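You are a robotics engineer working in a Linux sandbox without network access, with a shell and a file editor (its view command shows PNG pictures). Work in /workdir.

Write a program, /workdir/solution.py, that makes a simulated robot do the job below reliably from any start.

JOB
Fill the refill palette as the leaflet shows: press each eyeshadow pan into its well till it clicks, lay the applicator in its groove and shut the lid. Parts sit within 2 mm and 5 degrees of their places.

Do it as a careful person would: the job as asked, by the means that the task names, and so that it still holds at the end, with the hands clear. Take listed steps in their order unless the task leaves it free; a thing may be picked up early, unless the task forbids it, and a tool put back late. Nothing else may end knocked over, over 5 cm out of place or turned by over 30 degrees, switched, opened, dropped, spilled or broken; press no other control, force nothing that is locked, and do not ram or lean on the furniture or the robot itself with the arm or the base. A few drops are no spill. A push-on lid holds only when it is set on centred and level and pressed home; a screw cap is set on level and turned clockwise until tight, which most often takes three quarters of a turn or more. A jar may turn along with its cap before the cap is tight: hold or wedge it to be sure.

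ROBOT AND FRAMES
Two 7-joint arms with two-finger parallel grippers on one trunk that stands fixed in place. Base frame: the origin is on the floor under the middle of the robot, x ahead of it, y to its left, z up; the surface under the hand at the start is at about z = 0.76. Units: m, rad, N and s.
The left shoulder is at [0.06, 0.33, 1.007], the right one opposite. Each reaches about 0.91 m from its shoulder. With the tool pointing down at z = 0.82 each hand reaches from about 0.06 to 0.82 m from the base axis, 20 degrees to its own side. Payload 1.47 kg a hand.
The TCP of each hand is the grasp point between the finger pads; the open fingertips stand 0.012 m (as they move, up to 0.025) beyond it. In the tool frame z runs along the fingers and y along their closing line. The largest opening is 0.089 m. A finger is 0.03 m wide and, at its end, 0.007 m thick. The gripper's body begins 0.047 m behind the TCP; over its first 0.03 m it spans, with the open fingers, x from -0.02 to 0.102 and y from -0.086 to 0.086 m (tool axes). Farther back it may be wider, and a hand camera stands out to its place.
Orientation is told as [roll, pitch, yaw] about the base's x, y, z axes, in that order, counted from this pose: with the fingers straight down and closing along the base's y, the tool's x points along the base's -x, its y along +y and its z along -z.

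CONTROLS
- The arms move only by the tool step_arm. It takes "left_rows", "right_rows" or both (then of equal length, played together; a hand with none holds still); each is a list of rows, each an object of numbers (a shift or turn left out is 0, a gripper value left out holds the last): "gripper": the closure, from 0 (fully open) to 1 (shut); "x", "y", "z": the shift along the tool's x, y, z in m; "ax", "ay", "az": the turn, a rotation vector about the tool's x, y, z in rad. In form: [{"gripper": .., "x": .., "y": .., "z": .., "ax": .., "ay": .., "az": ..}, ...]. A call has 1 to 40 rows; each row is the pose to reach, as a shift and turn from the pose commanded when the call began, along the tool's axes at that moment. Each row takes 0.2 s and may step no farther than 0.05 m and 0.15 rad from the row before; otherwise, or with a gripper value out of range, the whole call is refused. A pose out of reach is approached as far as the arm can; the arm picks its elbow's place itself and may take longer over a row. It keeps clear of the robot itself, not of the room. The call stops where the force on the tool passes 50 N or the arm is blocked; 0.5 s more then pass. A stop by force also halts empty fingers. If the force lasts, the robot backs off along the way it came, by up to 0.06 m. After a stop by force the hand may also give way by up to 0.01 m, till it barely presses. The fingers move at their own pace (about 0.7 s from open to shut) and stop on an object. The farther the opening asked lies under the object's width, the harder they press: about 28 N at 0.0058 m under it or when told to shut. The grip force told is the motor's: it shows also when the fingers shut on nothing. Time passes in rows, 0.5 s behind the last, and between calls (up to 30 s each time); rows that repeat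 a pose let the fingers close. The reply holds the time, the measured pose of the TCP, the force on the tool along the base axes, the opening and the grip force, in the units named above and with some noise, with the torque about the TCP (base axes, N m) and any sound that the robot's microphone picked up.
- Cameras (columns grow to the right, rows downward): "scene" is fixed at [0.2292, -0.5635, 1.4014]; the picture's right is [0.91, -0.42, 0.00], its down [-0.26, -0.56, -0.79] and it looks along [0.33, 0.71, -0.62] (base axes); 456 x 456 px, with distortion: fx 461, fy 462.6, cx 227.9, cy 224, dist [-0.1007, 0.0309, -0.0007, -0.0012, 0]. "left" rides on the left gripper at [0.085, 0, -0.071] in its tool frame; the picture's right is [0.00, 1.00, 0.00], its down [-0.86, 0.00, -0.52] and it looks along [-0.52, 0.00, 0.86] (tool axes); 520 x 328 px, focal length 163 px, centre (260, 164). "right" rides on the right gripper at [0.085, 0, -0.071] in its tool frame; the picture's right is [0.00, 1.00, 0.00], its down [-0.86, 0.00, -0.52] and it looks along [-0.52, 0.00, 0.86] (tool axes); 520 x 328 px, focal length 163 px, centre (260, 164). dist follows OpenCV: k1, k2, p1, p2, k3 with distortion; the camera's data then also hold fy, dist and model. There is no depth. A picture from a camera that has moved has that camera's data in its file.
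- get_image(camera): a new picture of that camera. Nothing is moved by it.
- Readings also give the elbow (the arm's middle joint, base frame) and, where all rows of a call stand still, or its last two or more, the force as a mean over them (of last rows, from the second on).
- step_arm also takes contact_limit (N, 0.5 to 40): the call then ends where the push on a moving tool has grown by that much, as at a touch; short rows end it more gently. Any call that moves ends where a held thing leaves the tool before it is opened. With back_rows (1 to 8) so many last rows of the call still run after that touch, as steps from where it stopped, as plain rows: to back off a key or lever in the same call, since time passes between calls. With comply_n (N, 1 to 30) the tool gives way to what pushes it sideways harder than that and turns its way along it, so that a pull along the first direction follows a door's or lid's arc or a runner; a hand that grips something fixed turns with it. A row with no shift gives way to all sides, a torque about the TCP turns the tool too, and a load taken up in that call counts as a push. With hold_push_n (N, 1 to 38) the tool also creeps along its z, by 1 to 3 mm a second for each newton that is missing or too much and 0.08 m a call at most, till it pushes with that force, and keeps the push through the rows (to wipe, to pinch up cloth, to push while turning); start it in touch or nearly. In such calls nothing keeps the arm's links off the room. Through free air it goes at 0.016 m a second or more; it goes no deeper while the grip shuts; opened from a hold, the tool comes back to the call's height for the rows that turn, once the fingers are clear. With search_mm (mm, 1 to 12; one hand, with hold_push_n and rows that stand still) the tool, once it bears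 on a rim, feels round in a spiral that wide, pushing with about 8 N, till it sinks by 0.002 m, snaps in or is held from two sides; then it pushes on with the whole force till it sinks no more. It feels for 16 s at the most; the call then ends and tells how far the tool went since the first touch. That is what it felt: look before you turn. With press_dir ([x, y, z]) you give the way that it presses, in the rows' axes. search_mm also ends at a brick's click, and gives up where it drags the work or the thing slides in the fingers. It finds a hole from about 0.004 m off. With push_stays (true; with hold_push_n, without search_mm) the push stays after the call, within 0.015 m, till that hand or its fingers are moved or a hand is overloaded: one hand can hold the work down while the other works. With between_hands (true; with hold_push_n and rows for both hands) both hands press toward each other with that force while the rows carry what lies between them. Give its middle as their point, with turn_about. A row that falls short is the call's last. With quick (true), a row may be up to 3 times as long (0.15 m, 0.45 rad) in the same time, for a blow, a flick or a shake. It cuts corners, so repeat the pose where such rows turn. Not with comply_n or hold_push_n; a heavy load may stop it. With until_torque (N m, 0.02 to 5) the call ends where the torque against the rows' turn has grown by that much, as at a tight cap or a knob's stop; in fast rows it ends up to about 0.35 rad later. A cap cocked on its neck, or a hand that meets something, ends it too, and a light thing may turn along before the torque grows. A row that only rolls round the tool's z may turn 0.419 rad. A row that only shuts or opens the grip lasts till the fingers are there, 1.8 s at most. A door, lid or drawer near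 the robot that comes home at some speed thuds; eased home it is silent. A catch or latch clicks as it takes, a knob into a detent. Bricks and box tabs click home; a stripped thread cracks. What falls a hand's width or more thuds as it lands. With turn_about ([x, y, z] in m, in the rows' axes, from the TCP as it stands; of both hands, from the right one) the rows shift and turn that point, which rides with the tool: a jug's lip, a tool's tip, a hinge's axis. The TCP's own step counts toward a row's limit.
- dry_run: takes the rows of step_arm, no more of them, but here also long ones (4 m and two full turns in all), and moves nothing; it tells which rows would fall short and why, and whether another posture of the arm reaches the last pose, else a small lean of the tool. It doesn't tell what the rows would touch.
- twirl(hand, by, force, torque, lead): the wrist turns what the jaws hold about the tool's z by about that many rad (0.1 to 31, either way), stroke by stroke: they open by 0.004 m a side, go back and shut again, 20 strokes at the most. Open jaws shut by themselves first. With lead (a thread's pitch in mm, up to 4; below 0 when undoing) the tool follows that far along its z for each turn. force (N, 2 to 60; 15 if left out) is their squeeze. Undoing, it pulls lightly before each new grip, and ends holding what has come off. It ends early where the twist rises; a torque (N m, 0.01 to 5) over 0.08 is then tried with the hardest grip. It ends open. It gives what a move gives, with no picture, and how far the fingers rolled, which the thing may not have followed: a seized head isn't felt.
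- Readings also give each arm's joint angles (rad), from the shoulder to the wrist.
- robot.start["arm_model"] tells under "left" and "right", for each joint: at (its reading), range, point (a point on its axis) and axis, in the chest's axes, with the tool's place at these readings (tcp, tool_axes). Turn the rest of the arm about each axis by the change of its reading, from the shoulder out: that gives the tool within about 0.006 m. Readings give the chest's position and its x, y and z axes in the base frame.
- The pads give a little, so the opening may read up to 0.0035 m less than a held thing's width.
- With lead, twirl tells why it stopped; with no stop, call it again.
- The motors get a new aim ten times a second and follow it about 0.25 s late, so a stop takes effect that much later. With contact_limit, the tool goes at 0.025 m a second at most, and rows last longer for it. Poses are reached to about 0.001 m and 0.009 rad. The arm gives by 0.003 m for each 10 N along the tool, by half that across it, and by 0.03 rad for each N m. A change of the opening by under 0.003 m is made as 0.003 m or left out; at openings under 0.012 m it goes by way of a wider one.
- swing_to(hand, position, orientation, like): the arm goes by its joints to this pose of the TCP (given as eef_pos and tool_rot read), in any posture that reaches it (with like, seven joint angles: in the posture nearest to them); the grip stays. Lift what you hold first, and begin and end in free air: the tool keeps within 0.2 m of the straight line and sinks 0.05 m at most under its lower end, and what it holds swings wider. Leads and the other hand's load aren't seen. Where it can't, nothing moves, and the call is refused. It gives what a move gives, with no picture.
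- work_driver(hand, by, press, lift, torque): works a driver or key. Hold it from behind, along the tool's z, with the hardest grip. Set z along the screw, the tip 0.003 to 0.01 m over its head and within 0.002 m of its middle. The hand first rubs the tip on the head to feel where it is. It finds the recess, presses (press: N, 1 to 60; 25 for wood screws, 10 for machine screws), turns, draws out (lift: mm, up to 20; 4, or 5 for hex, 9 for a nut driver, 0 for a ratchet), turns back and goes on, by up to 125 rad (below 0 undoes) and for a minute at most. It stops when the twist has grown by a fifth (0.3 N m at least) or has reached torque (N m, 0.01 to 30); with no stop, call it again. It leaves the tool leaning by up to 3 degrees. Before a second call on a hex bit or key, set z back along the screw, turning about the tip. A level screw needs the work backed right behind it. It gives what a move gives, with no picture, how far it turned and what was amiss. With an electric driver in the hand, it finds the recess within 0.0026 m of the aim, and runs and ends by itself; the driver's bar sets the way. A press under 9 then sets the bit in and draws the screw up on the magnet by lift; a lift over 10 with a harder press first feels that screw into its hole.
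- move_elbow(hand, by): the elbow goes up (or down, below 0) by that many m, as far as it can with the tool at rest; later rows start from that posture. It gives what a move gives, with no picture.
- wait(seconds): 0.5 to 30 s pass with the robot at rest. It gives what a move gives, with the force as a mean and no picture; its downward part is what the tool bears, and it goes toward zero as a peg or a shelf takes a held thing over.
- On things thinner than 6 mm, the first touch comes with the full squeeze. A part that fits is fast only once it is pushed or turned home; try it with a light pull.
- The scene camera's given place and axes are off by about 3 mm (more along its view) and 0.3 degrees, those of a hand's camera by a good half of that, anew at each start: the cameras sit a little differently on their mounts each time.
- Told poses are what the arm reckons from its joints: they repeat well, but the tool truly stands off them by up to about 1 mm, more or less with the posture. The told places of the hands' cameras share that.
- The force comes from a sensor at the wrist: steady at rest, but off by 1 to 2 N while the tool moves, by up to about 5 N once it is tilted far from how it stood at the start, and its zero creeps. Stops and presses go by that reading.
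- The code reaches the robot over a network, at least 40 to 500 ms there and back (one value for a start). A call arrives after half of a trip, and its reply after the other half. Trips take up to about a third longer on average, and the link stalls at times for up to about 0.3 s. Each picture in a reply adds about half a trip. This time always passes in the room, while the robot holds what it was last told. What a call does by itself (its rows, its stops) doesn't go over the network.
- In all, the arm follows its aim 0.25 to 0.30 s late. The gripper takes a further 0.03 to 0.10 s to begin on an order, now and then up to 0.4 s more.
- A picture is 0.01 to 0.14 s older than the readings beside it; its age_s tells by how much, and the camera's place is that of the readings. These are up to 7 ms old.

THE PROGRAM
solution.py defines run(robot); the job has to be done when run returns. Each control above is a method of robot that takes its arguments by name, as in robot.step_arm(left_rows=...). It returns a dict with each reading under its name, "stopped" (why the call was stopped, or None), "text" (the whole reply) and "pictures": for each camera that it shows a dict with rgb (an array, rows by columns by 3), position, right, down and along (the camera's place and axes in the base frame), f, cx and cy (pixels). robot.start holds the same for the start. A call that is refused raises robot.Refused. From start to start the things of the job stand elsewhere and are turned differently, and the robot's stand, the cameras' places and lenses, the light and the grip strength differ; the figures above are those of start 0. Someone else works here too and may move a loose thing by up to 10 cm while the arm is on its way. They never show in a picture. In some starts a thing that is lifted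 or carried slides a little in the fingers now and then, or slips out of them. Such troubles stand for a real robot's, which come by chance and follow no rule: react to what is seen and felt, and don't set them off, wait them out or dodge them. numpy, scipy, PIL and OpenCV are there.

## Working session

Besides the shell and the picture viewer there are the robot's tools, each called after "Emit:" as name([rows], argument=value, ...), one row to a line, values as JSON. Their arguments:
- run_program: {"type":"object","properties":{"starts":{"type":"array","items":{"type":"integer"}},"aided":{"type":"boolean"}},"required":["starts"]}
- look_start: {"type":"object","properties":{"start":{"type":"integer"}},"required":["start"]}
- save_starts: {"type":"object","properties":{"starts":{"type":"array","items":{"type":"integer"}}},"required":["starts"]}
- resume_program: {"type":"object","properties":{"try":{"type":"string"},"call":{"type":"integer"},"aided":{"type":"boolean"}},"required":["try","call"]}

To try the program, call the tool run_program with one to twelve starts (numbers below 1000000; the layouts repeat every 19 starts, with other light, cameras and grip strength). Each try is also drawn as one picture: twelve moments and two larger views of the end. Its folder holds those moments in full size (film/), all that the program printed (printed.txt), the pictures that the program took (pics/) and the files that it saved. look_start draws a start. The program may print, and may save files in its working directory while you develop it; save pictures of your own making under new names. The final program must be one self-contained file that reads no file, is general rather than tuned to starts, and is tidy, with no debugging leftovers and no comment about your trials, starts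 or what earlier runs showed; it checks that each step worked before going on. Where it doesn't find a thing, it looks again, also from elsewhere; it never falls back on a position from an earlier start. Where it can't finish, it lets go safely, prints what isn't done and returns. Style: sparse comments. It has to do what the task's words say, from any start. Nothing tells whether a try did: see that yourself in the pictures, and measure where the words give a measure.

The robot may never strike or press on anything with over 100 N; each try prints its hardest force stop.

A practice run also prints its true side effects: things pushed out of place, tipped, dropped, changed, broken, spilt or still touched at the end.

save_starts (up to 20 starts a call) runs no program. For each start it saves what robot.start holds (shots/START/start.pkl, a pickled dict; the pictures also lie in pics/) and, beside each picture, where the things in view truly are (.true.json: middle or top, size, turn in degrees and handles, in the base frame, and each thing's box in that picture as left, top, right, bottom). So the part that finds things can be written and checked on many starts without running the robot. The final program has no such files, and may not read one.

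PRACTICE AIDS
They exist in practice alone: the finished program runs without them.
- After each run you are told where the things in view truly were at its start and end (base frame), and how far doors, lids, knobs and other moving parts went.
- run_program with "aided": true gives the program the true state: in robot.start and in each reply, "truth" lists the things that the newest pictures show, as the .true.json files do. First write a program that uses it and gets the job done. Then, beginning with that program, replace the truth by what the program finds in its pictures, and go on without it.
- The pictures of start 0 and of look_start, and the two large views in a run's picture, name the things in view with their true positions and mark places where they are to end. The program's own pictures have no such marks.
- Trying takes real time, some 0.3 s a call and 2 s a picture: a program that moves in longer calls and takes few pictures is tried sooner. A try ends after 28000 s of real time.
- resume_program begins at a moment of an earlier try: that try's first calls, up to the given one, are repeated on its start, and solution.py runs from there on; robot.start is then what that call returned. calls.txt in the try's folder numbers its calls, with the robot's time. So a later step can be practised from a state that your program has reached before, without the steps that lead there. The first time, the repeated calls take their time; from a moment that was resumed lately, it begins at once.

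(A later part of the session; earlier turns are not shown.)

```bash
cd /workdir; cut -c1-330 $(ls -d runs/* | tail -1)/printed.txt
```

```text
  fly: t 2.6 at [601.6 -20.6 939.1] yaw 2.2 lean 0.1 j7 2.58 f [-0.1  0.3 -0.4] w 0.0275 gf 0.2 []
[ 0.60366 -0.02213 -1.54504] [-0.00028  0.00295 -0.00061] 0.19373279302527874 472 -0.000999999999999998
0.7 0.6252743477866336 every row is in reach
0.71 0.635254287667545 every row is in reach
0.715 0.6402444923620977 every row is in reach
0.72 0.6452348487178913 every row is in reach
0.725 0.6502253532430122 every row is in reach
yellow (0, 0)
  hover: t 10.3 at [604.3 248.5 815.2] yaw 30.2 lean 0.1 j7 2.608 f [-0.3  0.2 -0.2] w 0.0496 gf 0.1 []
  pan [ 0.60582  0.24863 -1.04622] -0.00048078857469744746 0.150274993518294
  grip: t 13.2 at [605.4 248.9 796.7] yaw 30.2 lean 0.1 j7 2.618 f [-0.2 -0.4  0.2] w 0.0281 gf 21.6 []
  pal [ 0.60391 -0.02233 -1.54585] [-0.00016  0.00023 -0.00122] 0.17228646911807 476
  offset [0.00046 0.00039]
  offset [-0.00016 -0.00041]
  offset [0.00036 0.00048]
  push5: t 23.9 at [635.4  16.  802.6] yaw 1.4 lean 0.3 j7 2.688 f [-4.1  1.   6.1] w 0.0281 gf 22.4 []
  push24: t 26.0 at [635.3  16.2 802.2] yaw 1.5 lean 0.8 j7 2.691 f [-2.8  2.  22.6] w 0.0281 gf 21.6 []
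  ease: t 27.9 at [631.8  17.9 798.1] yaw 1.6 lean 0.1 j7 2.688 f [ 1.3 -0.7  2.7] w 0.0281 gf 22.3 ['heard: snap']
  open: t 29.0 at [631.4  18.  797.4] yaw 1.5 lean -0.2 j7 2.686 f [ 0.5 -0.7  2.9] w 0.0313 gf 0.1 []
  up: t 30.4 at [630.4  19.  816. ] yaw 1.5 lean -0.4 j7 2.69 f [-0.4 -0.3 -0.3] w 0.0313 gf 0.0 []
      yellow eyeshadow pan {'centre': [0.63, 0.018, 0.773], 'yaw': -88.0, 'tilt': 0, 'foot_top_z': [0.766, 0.779]}
      refill palette {'centre': [0.6, -0.02, 0.765], 'yaw': -88.0, 'tilt': 0, 'foot_top_z': [0.76, 0.771]}
red (0.0012, 0.0005)
  hover: t 36.2 at [645.5 290.9 814.1] yaw 8.9 lean -0.2 j7 3.03 f [-0.1 -0.4  0. ] w 0.0499 gf 0.1 []
  pan [ 0.64849  0.28982 -1.40835] -0.0008111171267718569 0.2610202409615364
  grip: t 38.7 at [648.7 289.9 797.4] yaw 9.4 lean -0.1 j7 3.005 f [-0.2 -0.2  0.7] w 0.0281 gf 22.2 []
  pal [ 0.60172 -0.02129 -1.54194] [-0.00027 -0.00046 -0.00044] 0.1935164112398128 451
  offset [0.00138 0.00064]
  offset [0.00112 0.00099]
  offset [0.00133 0.00063]
  push5: t 50.1 at [636.1 -57.9 804.4] yaw 1.3 lean 0.1 j7 2.543 f [-0.6  0.7  4.8] w 0.0281 gf 21.5 []
  push24: t 52.3 at [636.4 -58.4 803.8] yaw 1.5 lean 0.7 j7 2.536 f [-2.7  2.1 23.6] w 0.0281 gf 22.1 []
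  ease: t 53.9 at [632.2 -55.3 800.3] yaw 1.4 lean -0.1 j7 2.536 f [ 1.6 -0.7  1.9] w 0.0281 gf 21.7 []
  open: t 55.1 at [632.2 -55.4 799. ] yaw 1.4 lean -0.5 j7 2.536 f [-0.2 -0.4  0.1] w 0.0313 gf 0.0 []
  up: t 56.5 at [632.2 -55.7 819.6] yaw 1.4 lean -0.2 j7 2.541 f [-0.3 -0.1 -0.3] w 0.0313 gf 0.0 []
      red eyeshadow pan {'centre': [0.63, -0.055, 0.774], 'yaw': -88.0, 'tilt': 0, 'foot_top_z': [0.767, 0.78]}
      refill palette {'centre': [0.598, -0.019, 0.765], 'yaw': -89.0, 'tilt': 0, 'foot_top_z': [0.76, 0.771]}
teal (0, 0.002)
  hover: t 62.3 at [665.  239.2 814.9] yaw 16.3 lean -0.1 j7 2.77 f [-0.4  0.1  0.3] w 0.0499 gf 0.1 []
  pan [ 0.66685  0.23834 -1.28932] -0.0005436963971770789 0.12072226378293942
  grip: t 65.0 at [666.8 237.8 797.1] yaw 16.0 lean 0.1 j7 2.768 f [-0.3 -0.1  0.7] w 0.0281 gf 22.3 []
  pal [ 0.59879 -0.02049 -1.55142] [-0.00027  0.00315 -0.00012] 0.10146259579311033 349
  offset [0.00026 0.00249]
  offset [-0.00016  0.0017 ]
  offset [0.00004 0.00179]
  search: t 77.0 at [590.5  17.7 798.7] yaw 1.6 lean -0.8 j7 2.59 f [-0.3 -0.9  0.6] w 0.0281 gf 22.1 ['the left tool went since the first touch: [-0.0008, 0.0004, -0.0043]', 'heard: snap', 'stopped in row 9 (left hand): it sank and bears again, or is held from two sides; the commanded pose is now the measured one']
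  ease: t 78.6 at [590.5  17.7 798.7] yaw 1.6 lean -0.9 j7 2.59 f [-1.1 -0.4  2.5] w 0.0281 gf 21.8 []
  open: t 79.8 at [590.5  17.7 798.3] yaw 1.6 lean -0.9 j7 2.59 f [-0.2 -0.3 -0.1] w 0.0313 gf 0.1 []
  up: t 81.2 at [590.9  17.8 818.3] yaw 1.6 lean -0.2 j7 2.592 f [ 0.  -0.3  0.3] w 0.0313 gf 0.1 []
      teal eyeshadow pan {'centre': [0.589, 0.018, 0.773], 'yaw': -88.0, 'tilt': 0, 'foot_top_z': [0.766, 0.779]}
      refill palette {'centre': [0.598, -0.019, 0.765], 'yaw': -89.0, 'tilt': 0, 'foot_top_z': [0.76, 0.771]}
brown (0.002, -0.002)
  hover: t 86.5 at [684.2 186.9 815.1] yaw 23.0 lean -0.2 j7 2.58 f [-0.3 -0.3  0.1] w 0.0499 gf 0.1 []
  pan [ 0.68558  0.18714 -1.17714] -0.0011516819770058216 0.21369563099670638
  grip: t 89.1 at [685.4 186.8 796.8] yaw 22.5 lean 0.1 j7 2.585 f [-0.2  0.1  0.7] w 0.0281 gf 21.7 []
  pal [ 0.59919 -0.02014 -1.55317] [-0.00036  0.00303 -0.00215] 0.1022133570265101 355
  offset [ 0.00216 -0.00138]
  offset [ 0.00263 -0.00205]
  offset [ 0.00144 -0.00163]
  search: t 104.8 at [588.9 -91.4 798.8] yaw 0.8 lean 0.2 j7 2.445 f [-0.4 -0.7  0.6] w 0.0281 gf 21.9 ['the left tool went since the first touch: [-0.0023, 0.0035, -0.0053]', 'heard: snap', 'stopped in row 9 (left hand): it sank and bears again, or is held from two sides; the commanded pose is now the measured one']
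  ease: t 106.4 at [588.9 -91.5 798.8] yaw 0.8 lean 0.2 j7 2.445 f [-1.  -0.1  2.3] w 0.0281 gf 21.4 []
  open: t 107.6 at [589.1 -91.7 796.9] yaw 0.8 lean 0.2 j7 2.445 f [-0.6 -0.3  0.3] w 0.0313 gf 0.0 []
  up: t 109.0 at [588.8 -91.9 817. ] yaw 0.8 lean -0.0 j7 2.449 f [-0.4 -0.1  0.1] w 0.0313 gf 0.0 []
      brown eyeshadow pan {'centre': [0.587, -0.091, 0.773], 'yaw': -89.0, 'tilt': 0, 'foot_top_z': [0.766, 0.779]}
      refill palette {'centre': [0.595, -0.017, 0.765], 'yaw': -90.0, 'tilt': 0, 'foot_top_z': [0.76, 0.771]}
applicator
  down: t 118.2 at [570.8 204.6 798.7] yaw 109.7 lean -0.1 j7 1.136 f [-0.5 -0.1  0.3] w 0.0241 gf 0.0 []
  grip: t 119.4 at [570.8 204.6 798.9] yaw 110.2 lean -0.1 j7 1.127 f [-0.6 -0.2  0.5] w 0.0087 gf 22.3 []
  app down: t 128.0 at [557.7 -22.1 798.8] yaw 91.4 lean -0.1 j7 1.023 f [-0.9 -0.2  0.7] w 0.0087 gf 22.3 ["stopped in row 6 (left hand): touch"]
      eyeshadow applicator {'centre': [0.558, -0.022, 0.776], 'yaw': -89.0, 'tilt': 0, 'foot_top_z': [0.771, 0.78]}
      refill palette {'centre': [0.595, -0.017, 0.765], 'yaw': -90.0, 'tilt': 0, 'foot_top_z': [0.76, 0.771]}
  open: t 129.6 at [556.7 -21.5 799. ] yaw 91.4 lean -0.1 j7 1.023 f [-1.3 -0.1  0.8] w 0.0133 gf 0.0 []
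      eyeshadow applicator {'centre': [0.554, -0.022, 0.773], 'yaw': -88.0, 'tilt': 3, 'foot_top_z': [0.766, 0.78]}
      refill palette {'centre': [0.595, -0.017, 0.765], 'yaw': -90.0, 'tilt': 0, 'foot_top_z': [0.76, 0.771]}
lid
  behind: t 138.4 at [670.6 -18.2 927. ] yaw 1.0 lean -0.0 j7 2.585 f [-0.3 -0.1  0.1] w 0.0 gf 17.8 ['left hand out of reach, approached as far as the arm can: row 1 (row 1: the arm is stretched; short by 0.031 m and 0.0 rad)']
  arc 110: t 139.2 at [671.7 -17.3 924. ] yaw 1.0 lean -0.0 j7 2.587 f [-0.4 -0.5  0.1] w 0.0 gf 17.4 ['left hand out of reach, approached as far as the arm can: row 1 (row 1: the arm is stretched; short by 0.005 m and 0.0 rad)']
      refill palette lid {'centre': [0.675, -0.017, 0.823], 'handles': [[0.684, -0.017, 0.881]], 'now': 105.0}
  arc 100: t 140.1 at [672.6 -17.3 920.7] yaw 1.0 lean -0.2 j7 2.599 f [-0.9  0.1  0.1] w 0.0 gf 17.8 ['left hand out of reach, approached as far as the arm can: row 1 (row 1: the arm is stretched; short by 0.004 m and 0.0 rad)']
      refill palette lid {'centre': [0.675, -0.017, 0.823], 'handles': [[0.684, -0.017, 0.881]], 'now': 105.0}
  arc 90: t 141.9 at [685.7 -17.1 905.8] yaw 1.1 lean 1.6 j7 2.608 f [ 3.6  0.6 14.6] w 0.0 gf 16.1 []
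      refill palette lid {'centre': [0.68, -0.017, 0.821], 'handles': [[0.694, -0.017, 0.878]], 'now': 105.0}
  arc 80: t 143.7 at [673.3 -17.2 909.1] yaw 1.2 lean 2.0 j7 2.599 f [ 7.6  3.9 31.2] w 0.0 gf 15.8 []
      refill palette lid {'centre': [0.674, -0.017, 0.824], 'handles': [[0.682, -0.017, 0.882]], 'now': 103.9}
  arc 70: t 145.2 at [659.6 -18.3 912.6] yaw 1.5 lean 1.8 j7 2.578 f [-0.4 -1.2  2.9] w 0.0 gf 15.5 ['stops so far: 1, the hardest at 55 N', 'stopped in row 5 (left hand): the force on the tool passed its limit at 55 N (the readings are from after the stop); the commanded pose is now the measured one']
      refill palette lid {'centre': [0.667, -0.017, 0.826], 'handles': [[0.667, -0.017, 0.885]], 'now': 96.6}
  arc 55: t 147.3 at [633.3 -18.4 912.8] yaw 1.6 lean 2.4 j7 2.548 f [-2.2  6.3 36.7] w 0.0 gf 16.0 ['stops so far: 1, the hardest at 55 N']
      refill palette lid {'centre': [0.654, -0.017, 0.828], 'handles': [[0.642, -0.018, 0.886]], 'now': 83.9}
  arc 40: t 148.5 at [628.5 -19.6 912.6] yaw 2.2 lean 2.9 j7 2.525 f [-1.2 -0.9  3.7] w 0.0 gf 16.3 ['stops so far: 2, the hardest at 59 N', 'stopped in row 4 (left hand): the force on the tool passed its limit at 59 N (the readings are from after the stop); the commanded pose is now the measured one']
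      refill palette lid {'centre': [0.652, -0.018, 0.828], 'handles': [[0.636, -0.018, 0.885]], 'now': 81.0}
  arc 25: t 150.7 at [611.5 -20.1 908.6] yaw 2.5 lean 3.6 j7 2.498 f [-1.9  0.6  3.2] w 0.0 gf 15.6 ['stops so far: 3, the hardest at 59 N', 'stopped in row 8 (left hand): the force on the tool passed its limit at 56 N (the readings are from after the stop); the commanded pose is now the measured one']
      refill palette lid {'centre': [0.642, -0.018, 0.828], 'handles': [[0.617, -0.018, 0.881]], 'now': 71.1}
  arc 15: t 152.7 at [600.2 -20.9 901.4] yaw 2.8 lean 3.6 j7 2.47 f [-0.6 -0.6 -0.1] w 0.0 gf 17.2 ['stops so far: 4, the hardest at 59 N', 'stopped in row 7 (left hand): the force on the tool passed its limit at 53 N (the readings are from after the stop); the commanded pose is now the measured one']
      refill palette lid {'centre': [0.595, -0.018, 0.786], 'handles': [[0.536, -0.018, 0.784]], 'now': 4.6}
  arc 8: t 155.8 at [577.5 -20.6 822. ] yaw 2.9 lean -0.1 j7 2.457 f [-0.4 -0.1 -0.4] w 0.0 gf 17.2 ['stops so far: 4, the hardest at 59 N']
      refill palette lid {'centre': [0.595, -0.018, 0.786], 'handles': [[0.536, -0.018, 0.784]], 'now': 4.6}
  push: t 158.2 at [561.1 -20.9 818.1] yaw 2.9 lean -0.0 j7 2.438 f [-0.4 -0.3  0.3] w 0.0 gf 17.5 ['stops so far: 4, the hardest at 59 N']
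  push: t 159.6 at [561.4 -21.2 816.1] yaw 2.9 lean -0.1 j7 2.438 f [-2.3  1.4  6.2] w 0.0 gf 16.0 ['stops so far: 4, the hardest at 59 N']
  push: t 160.9 at [561.4 -21.2 816. ] yaw 2.9 lean -0.0 j7 2.438 f [-2.   1.4  7.5] w 0.0 gf 15.4 ['stops so far: 4, the hardest at 59 N']
  push: t 162.3 at [561.5 -21.3 815.7] yaw 2.9 lean -0.1 j7 2.44 f [-4.   3.  12.2] w 0.0 gf 15.9 ['stops so far: 4, the hardest at 59 N']
  push: t 163.7 at [561.7 -21.6 815.7] yaw 2.8 lean -0.2 j7 2.442 f [-6.2  4.5 17.1] w 0.0 gf 16.3 ['stops so far: 4, the hardest at 59 N']
  push: t 165.1 at [561.9 -21.7 815.5] yaw 2.8 lean -0.3 j7 2.442 f [-8.1  5.9 21.8] w 0.0 gf 16.2 ['stops so far: 4, the hardest at 59 N']
  up: t 166.2 at [560.3 -20.7 851.1] yaw 2.8 lean 0.4 j7 2.433 f [-0.7 -0.2  0.2] w 0.0 gf 17.8 ['stops so far: 4, the hardest at 59 N']
      refill palette lid {'centre': [0.595, -0.019, 0.785], 'handles': [[0.536, -0.019, 0.784]], 'now': 4.4}
      refill palette {'centre': [0.595, -0.019, 0.765], 'yaw': -90.0, 'tilt': 0, 'foot_top_z': [0.76, 0.771]}
      eyeshadow applicator {'centre': [0.567, -0.026, 0.775], 'yaw': -61.0, 'tilt': 135, 'foot_top_z': [0.769, 0.782]}
```

```bash
cd /workdir; ls; ls dev runs; cat dev/m1.py; cat dev/v1.py
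```

```text
dev
pics
runs
shots
solution.py
start0
t.py
tab.py
v
dev:
base.py
e1.py
e2.py
e3.py
e4.py
e5.py
m1.py
util.py
v0.py
v1.py

runs:
002_start18
003_start3
004_start3
005_start11
006_start11
007_start11
008_start11
import time, pickle
import cv2
import numpy as np
from scipy.spatial.transform import Rotation
Rot = Rotation
DOWN = np.diag([-1.0, 1.0, -1.0])
LOG = []
def keep(tag, r):
    LOG.append((tag, r))
def dump():
    with open('log.pkl', 'wb') as f: pickle.dump(LOG, f)
def truth(r): return {t['name']: t for t in r.get('truth', [])}
def wrap(a, period=2 * np.pi): return (a + period / 2) % period - period / 2
def attitude(yaw, lean=0.0): return Rotation.from_euler('yz', [-lean, yaw]).as_matrix() @ DOWN

class Hand:
    def __init__(self, robot, side):
        self.robot, self.side = robot, side
        self.sign = 1 if side == 'left' else -1
        self.shoulder = np.add(robot.start['chest position'], robot.start['arm_model'][side]['point'][0])
        self.heard = []
        self.read(robot.start)
    def read(self, r):
        s = self.side; self.r = r
        self.p = np.array(r[s + '_eef_pos'])
        self.R = Rotation.from_euler('xyz', r[s + '_tool_rot']).as_matrix() @ DOWN
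        self.yaw = np.arctan2(-self.R[0, 1], self.R[1, 1])
        self.lean = np.arctan2(-self.R[2, 0], -self.R[2, 2])
        self.force = np.array(r[s + '_contact_force']); self.width = r[s + '_gripper_width']
        self.wrist = -self.sign * r[s + '_joint angles'][6]
        self.heard += [l[6:].strip() for l in r['text'].split('\n') if l.startswith('heard:')]
        return r
    def stretch(self, p, yaw, lean=0.0):
        z = attitude(yaw, lean)[:, 2]; d = p - .2468 * z - self.shoulder; a = d @ z
        return np.hypot(a, np.sqrt(d @ d - a * a) - .076)
    def twist(self, p, yaw, lean=0.0):
        u = (p - self.shoulder) @ attitude(yaw, lean)
        return -np.arctan2(u[1], u[0])
    def play(self, poses, width=None, **how):
        rows = []
        for p, R in poses:
            v = np.r_[(p - self.p) @ self.R, Rotation.from_matrix(self.R.T @ R).as_rotvec()]
            rows.append(dict(zip(('x', 'y', 'z', 'ax', 'ay', 'az'), map(float, v))))
            if width is not None: rows[-1]['gripper'] = float(np.clip(1 - width / .0895, 0, 1))
        return self.read(self.robot.step_arm(**{self.side + '_rows': rows}, **how))['stopped']
    def go(self, p=None, yaw=None, lean=0.0, width=None, step=.035, hold=1, turn=None, **how):
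        p = self.p if p is None else np.array(p, float)
        if turn is None: turn = 0 if yaw is None else wrap(yaw - self.yaw)
        a, b = np.r_[self.p, self.yaw, self.lean], np.r_[p, self.yaw + turn, lean]
        n = int(max(np.linalg.norm((b - a)[:3]) / step, np.linalg.norm((b - a)[3:]) / .13)) + 1
        way = [(q[:3], attitude(*q[3:])) for q in np.linspace(a, b, n + 1)[1:]]; way += way[-1:] * hold
        size = 40 if abs(turn) < 3 else 22
        for k in range(0, len(way), size):
            stopped = self.play(way[k:k + size], width, **how)
            if stopped: return stopped
    def winding(self, p, yaw, lean=0.0):
        change = self.twist(np.array(p), yaw, lean) - self.wrist
        turn = wrap(yaw - self.yaw)
        return turn + 2 * np.pi * round((-change - turn) / (2 * np.pi))
    def fly(self, p, yaw, lean=0.0, width=None):
        return self.go(p, None, lean, width, turn=self.winding(p, yaw, lean))
    def still(self, n=2, width=None, **how): return self.play([(self.p, self.R)] * n, width, **how)
    def look(self, tag=''):
        r = self.robot.get_image(camera=self.side); r['arm'] = (self.p, self.R, self.width); r['side'] = self.side; self.last = r; keep(tag, r); return r['pictures'][self.side]
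def extra(r): return [l for l in r['text'].split('\n') if not l.startswith(('left_', 'right_', 'chest', 'clock', 'right joints', 'left joints'))]
def show(A, tag):
    print(f"  {tag}: t {A.r['clock']} at {np.round(A.p*1000,1)} yaw {np.degrees(A.yaw):.1f} lean {np.degrees(A.lean):.1f} j7 {A.wrist} f {A.force} w {A.width} gf {A.r[A.side+'_gripper_force']}", str(extra(A.r)).replace('the force on the tool changed by as much as was asked; the commanded pose now lies on the row\'s line, as far along as the tool got','touch')[:300])
def tr(A, *names):
    A.look('tr'); T = truth(A.last)
    for n in names:
        t = T.get(n, {}); print('     ', n, {k: t[k] for k in t if k in ('centre', 'yaw', 'tilt', 'foot_top_z', 'now', 'handles')})
    return T
from scipy.ndimage import gaussian_filter1d
from scipy.optimize import least_squares
def r2(a): return np.array([[np.cos(a), -np.sin(a)], [np.sin(a), np.cos(a)]])
WELLS = [np.array([(i % 5 - 2) * .037, .032 if i < 5 else -.008]) for i in range(10)]
NAMES = ['cream','yellow','orange','red','pink','green','teal','blue','purple','brown']
def sample(img, uv):
    return cv2.remap(img, uv[..., 0].astype(np.float32), uv[..., 1].astype(np.float32), cv2.INTER_CUBIC)
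def box_edges(c, hx, hy, step=.002, margin=.004):
    P, N = [], []
    for n, h, l in (((1, 0), hx, hy), ((-1, 0), hx, hy), ((0, 1), hy, hx), ((0, -1), hy, hx)):
        n = np.array(n, float); t = np.array([-n[1], n[0]])
        for u in np.linspace(-l + margin, l - margin, max(2, int(2 * (l - margin) / step) + 1)):
            P.append(c + n * h + t * u); N.append(n)
    return np.array(P), np.array(N)
class View:
    def __init__(s, pic, fix=np.zeros(3)):
        s.rgb = pic['rgb'].astype(np.float32); s.p0 = np.array(pic['position']); s.R0 = Rot.from_matrix(np.c_[pic['right'], pic['down'], pic['along']]).as_matrix()
        s.f = pic['f']; s.c = np.array([pic['cx'], pic['cy']]) - .5; s.set(fix)
    def set(s, fix):
        s.fix = np.array(fix); r = s.R0[:, 0]; w = fix[1] * r + fix[2] * np.cross([0, 0, 1], r)
        s.p = s.p0 + [0, 0, fix[0]]; s.R = Rot.from_rotvec(w).as_matrix() @ s.R0
    def px(s, P):
        d = (P - s.p) @ s.R; return d[..., :2] / d[..., 2:] * s.f + s.c
def world(pose, P, z): 
    W = pose[:2] + P @ r2(pose[2]).T; return np.concatenate([W, np.full(W.shape[:-1] + (1,), z)], -1)
def normals(v, pose, P, N, z):
    u = v.px(world(pose, P, z)); t = v.px(world(pose, P + N[:, ::-1] * [-.001, .001], z)) - u
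    n = t[:, ::-1] * [1, -1] / np.linalg.norm(t, axis=1)[:, None]
    return u, n * np.sign(((v.px(world(pose, P + N * .001, z)) - u) * n).sum(1))[:, None]
def fit_palette(v, pose, skip=(), sig=(.002, .004, .004)):
    E = [box_edges(w, .0145, .0145) for i, w in enumerate(WELLS) if i not in skip] + [box_edges(np.array([0, -.042]), .058, .0056, .002, .003)]
    P, N = np.vstack([e[0] for e in E]), np.vstack([e[1] for e in E]); gray = v.rgb.mean(2)
    x = np.r_[pose, v.fix]; f0 = v.fix.copy()
    for sp in (6, 3, 2, 1.5):
        u, n = normals(v, x[:3], P, N, .771)
        s = np.arange(-sp - 1, sp + 1.01, .1); pr = sample(gray, u[:, None] + n[:, None] * s[None, :, None])
        g = gaussian_filter1d(pr, 4, axis=1, order=1)[:, 10:-10]; k = g.argmax(1)
        ok = (k > 0) & (k < g.shape[1] - 1) & (g.max(1) > .3) & (pr.min(1) > 12) & (u[:, 1] < np.where(abs(u[:, 0] - 260) < 45, 172, 230))
        q = u + n * s[10:-10][k][:, None]
        def f(x):
            v.set(x[3:]); return np.r_[((v.px(world(x[:3], P[ok], .771)) - q[ok]) * n[ok]).sum(1), (x[3:] - f0) / sig * .3]
        r = least_squares(f, x, loss='cauchy', f_scale=sp / 5, x_scale=[.001, .001, .01, .001, .01, .01]); x = r.x; v.set(x[3:])
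    return x[:3], np.median(abs(r.fun)), ok.sum()
def fit_pan(v, pose, z=.777):
    pose = np.array(pose, float); u, w = np.round(v.px(np.r_[pose[:2], z])).astype(int)
    c = v.rgb[w - 4:w + 5, u - 4:u + 5].reshape(-1, 3).mean(0); c -= c.mean(); im = v.rgb @ (c / np.linalg.norm(c))
    P, N = box_edges(np.zeros(2), .013, .013, .001, .004); x = np.r_[pose, 0]
    for sp in (5, 3, 1.5):
        u, n = normals(v, x[:3], P, N, z)
        s = np.arange(-sp - 1, sp + 1.01, .1); pr = sample(im, u[:, None] + n[:, None] * s[None, :, None])
        g = -gaussian_filter1d(pr, 5, axis=1, order=1)[:, 10:-10] * np.linspace(1.2, .8, len(s) - 20); k = g.argmax(1)
        q = u + n * s[10:-10][k][:, None]
        r = least_squares(lambda x: np.r_[((v.px(world(x[:3], P + N * x[3], z)) - q) * n).sum(1), x[3] * 1000], x, loss='cauchy', f_scale=sp / 5, x_scale=[.001, .001, .03, .001]); x = r.x
    return x[:3], x[3], np.median(abs(r.fun))
def finger_mid(v, mp, mR, w, tip):
    gray = v.rgb.mean(2); ys = []
    z = np.linspace(tip - .012, tip - .003, 10); s = np.arange(-.004, .00401, .0001)
    for sg in (-1, 1):
        L = np.stack(np.broadcast_arrays(.015, sg * (w / 2 + .007 + s)[None], z[:, None]), -1)
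        g = gaussian_filter1d(sample(gray, v.px(mp + L @ mR.T)), 4, axis=1, order=1); ys.append(sg * np.median(s[g.argmax(1)]))
    return (ys[0] + ys[1]) / 2, (ys[1] - ys[0]) / 2
```

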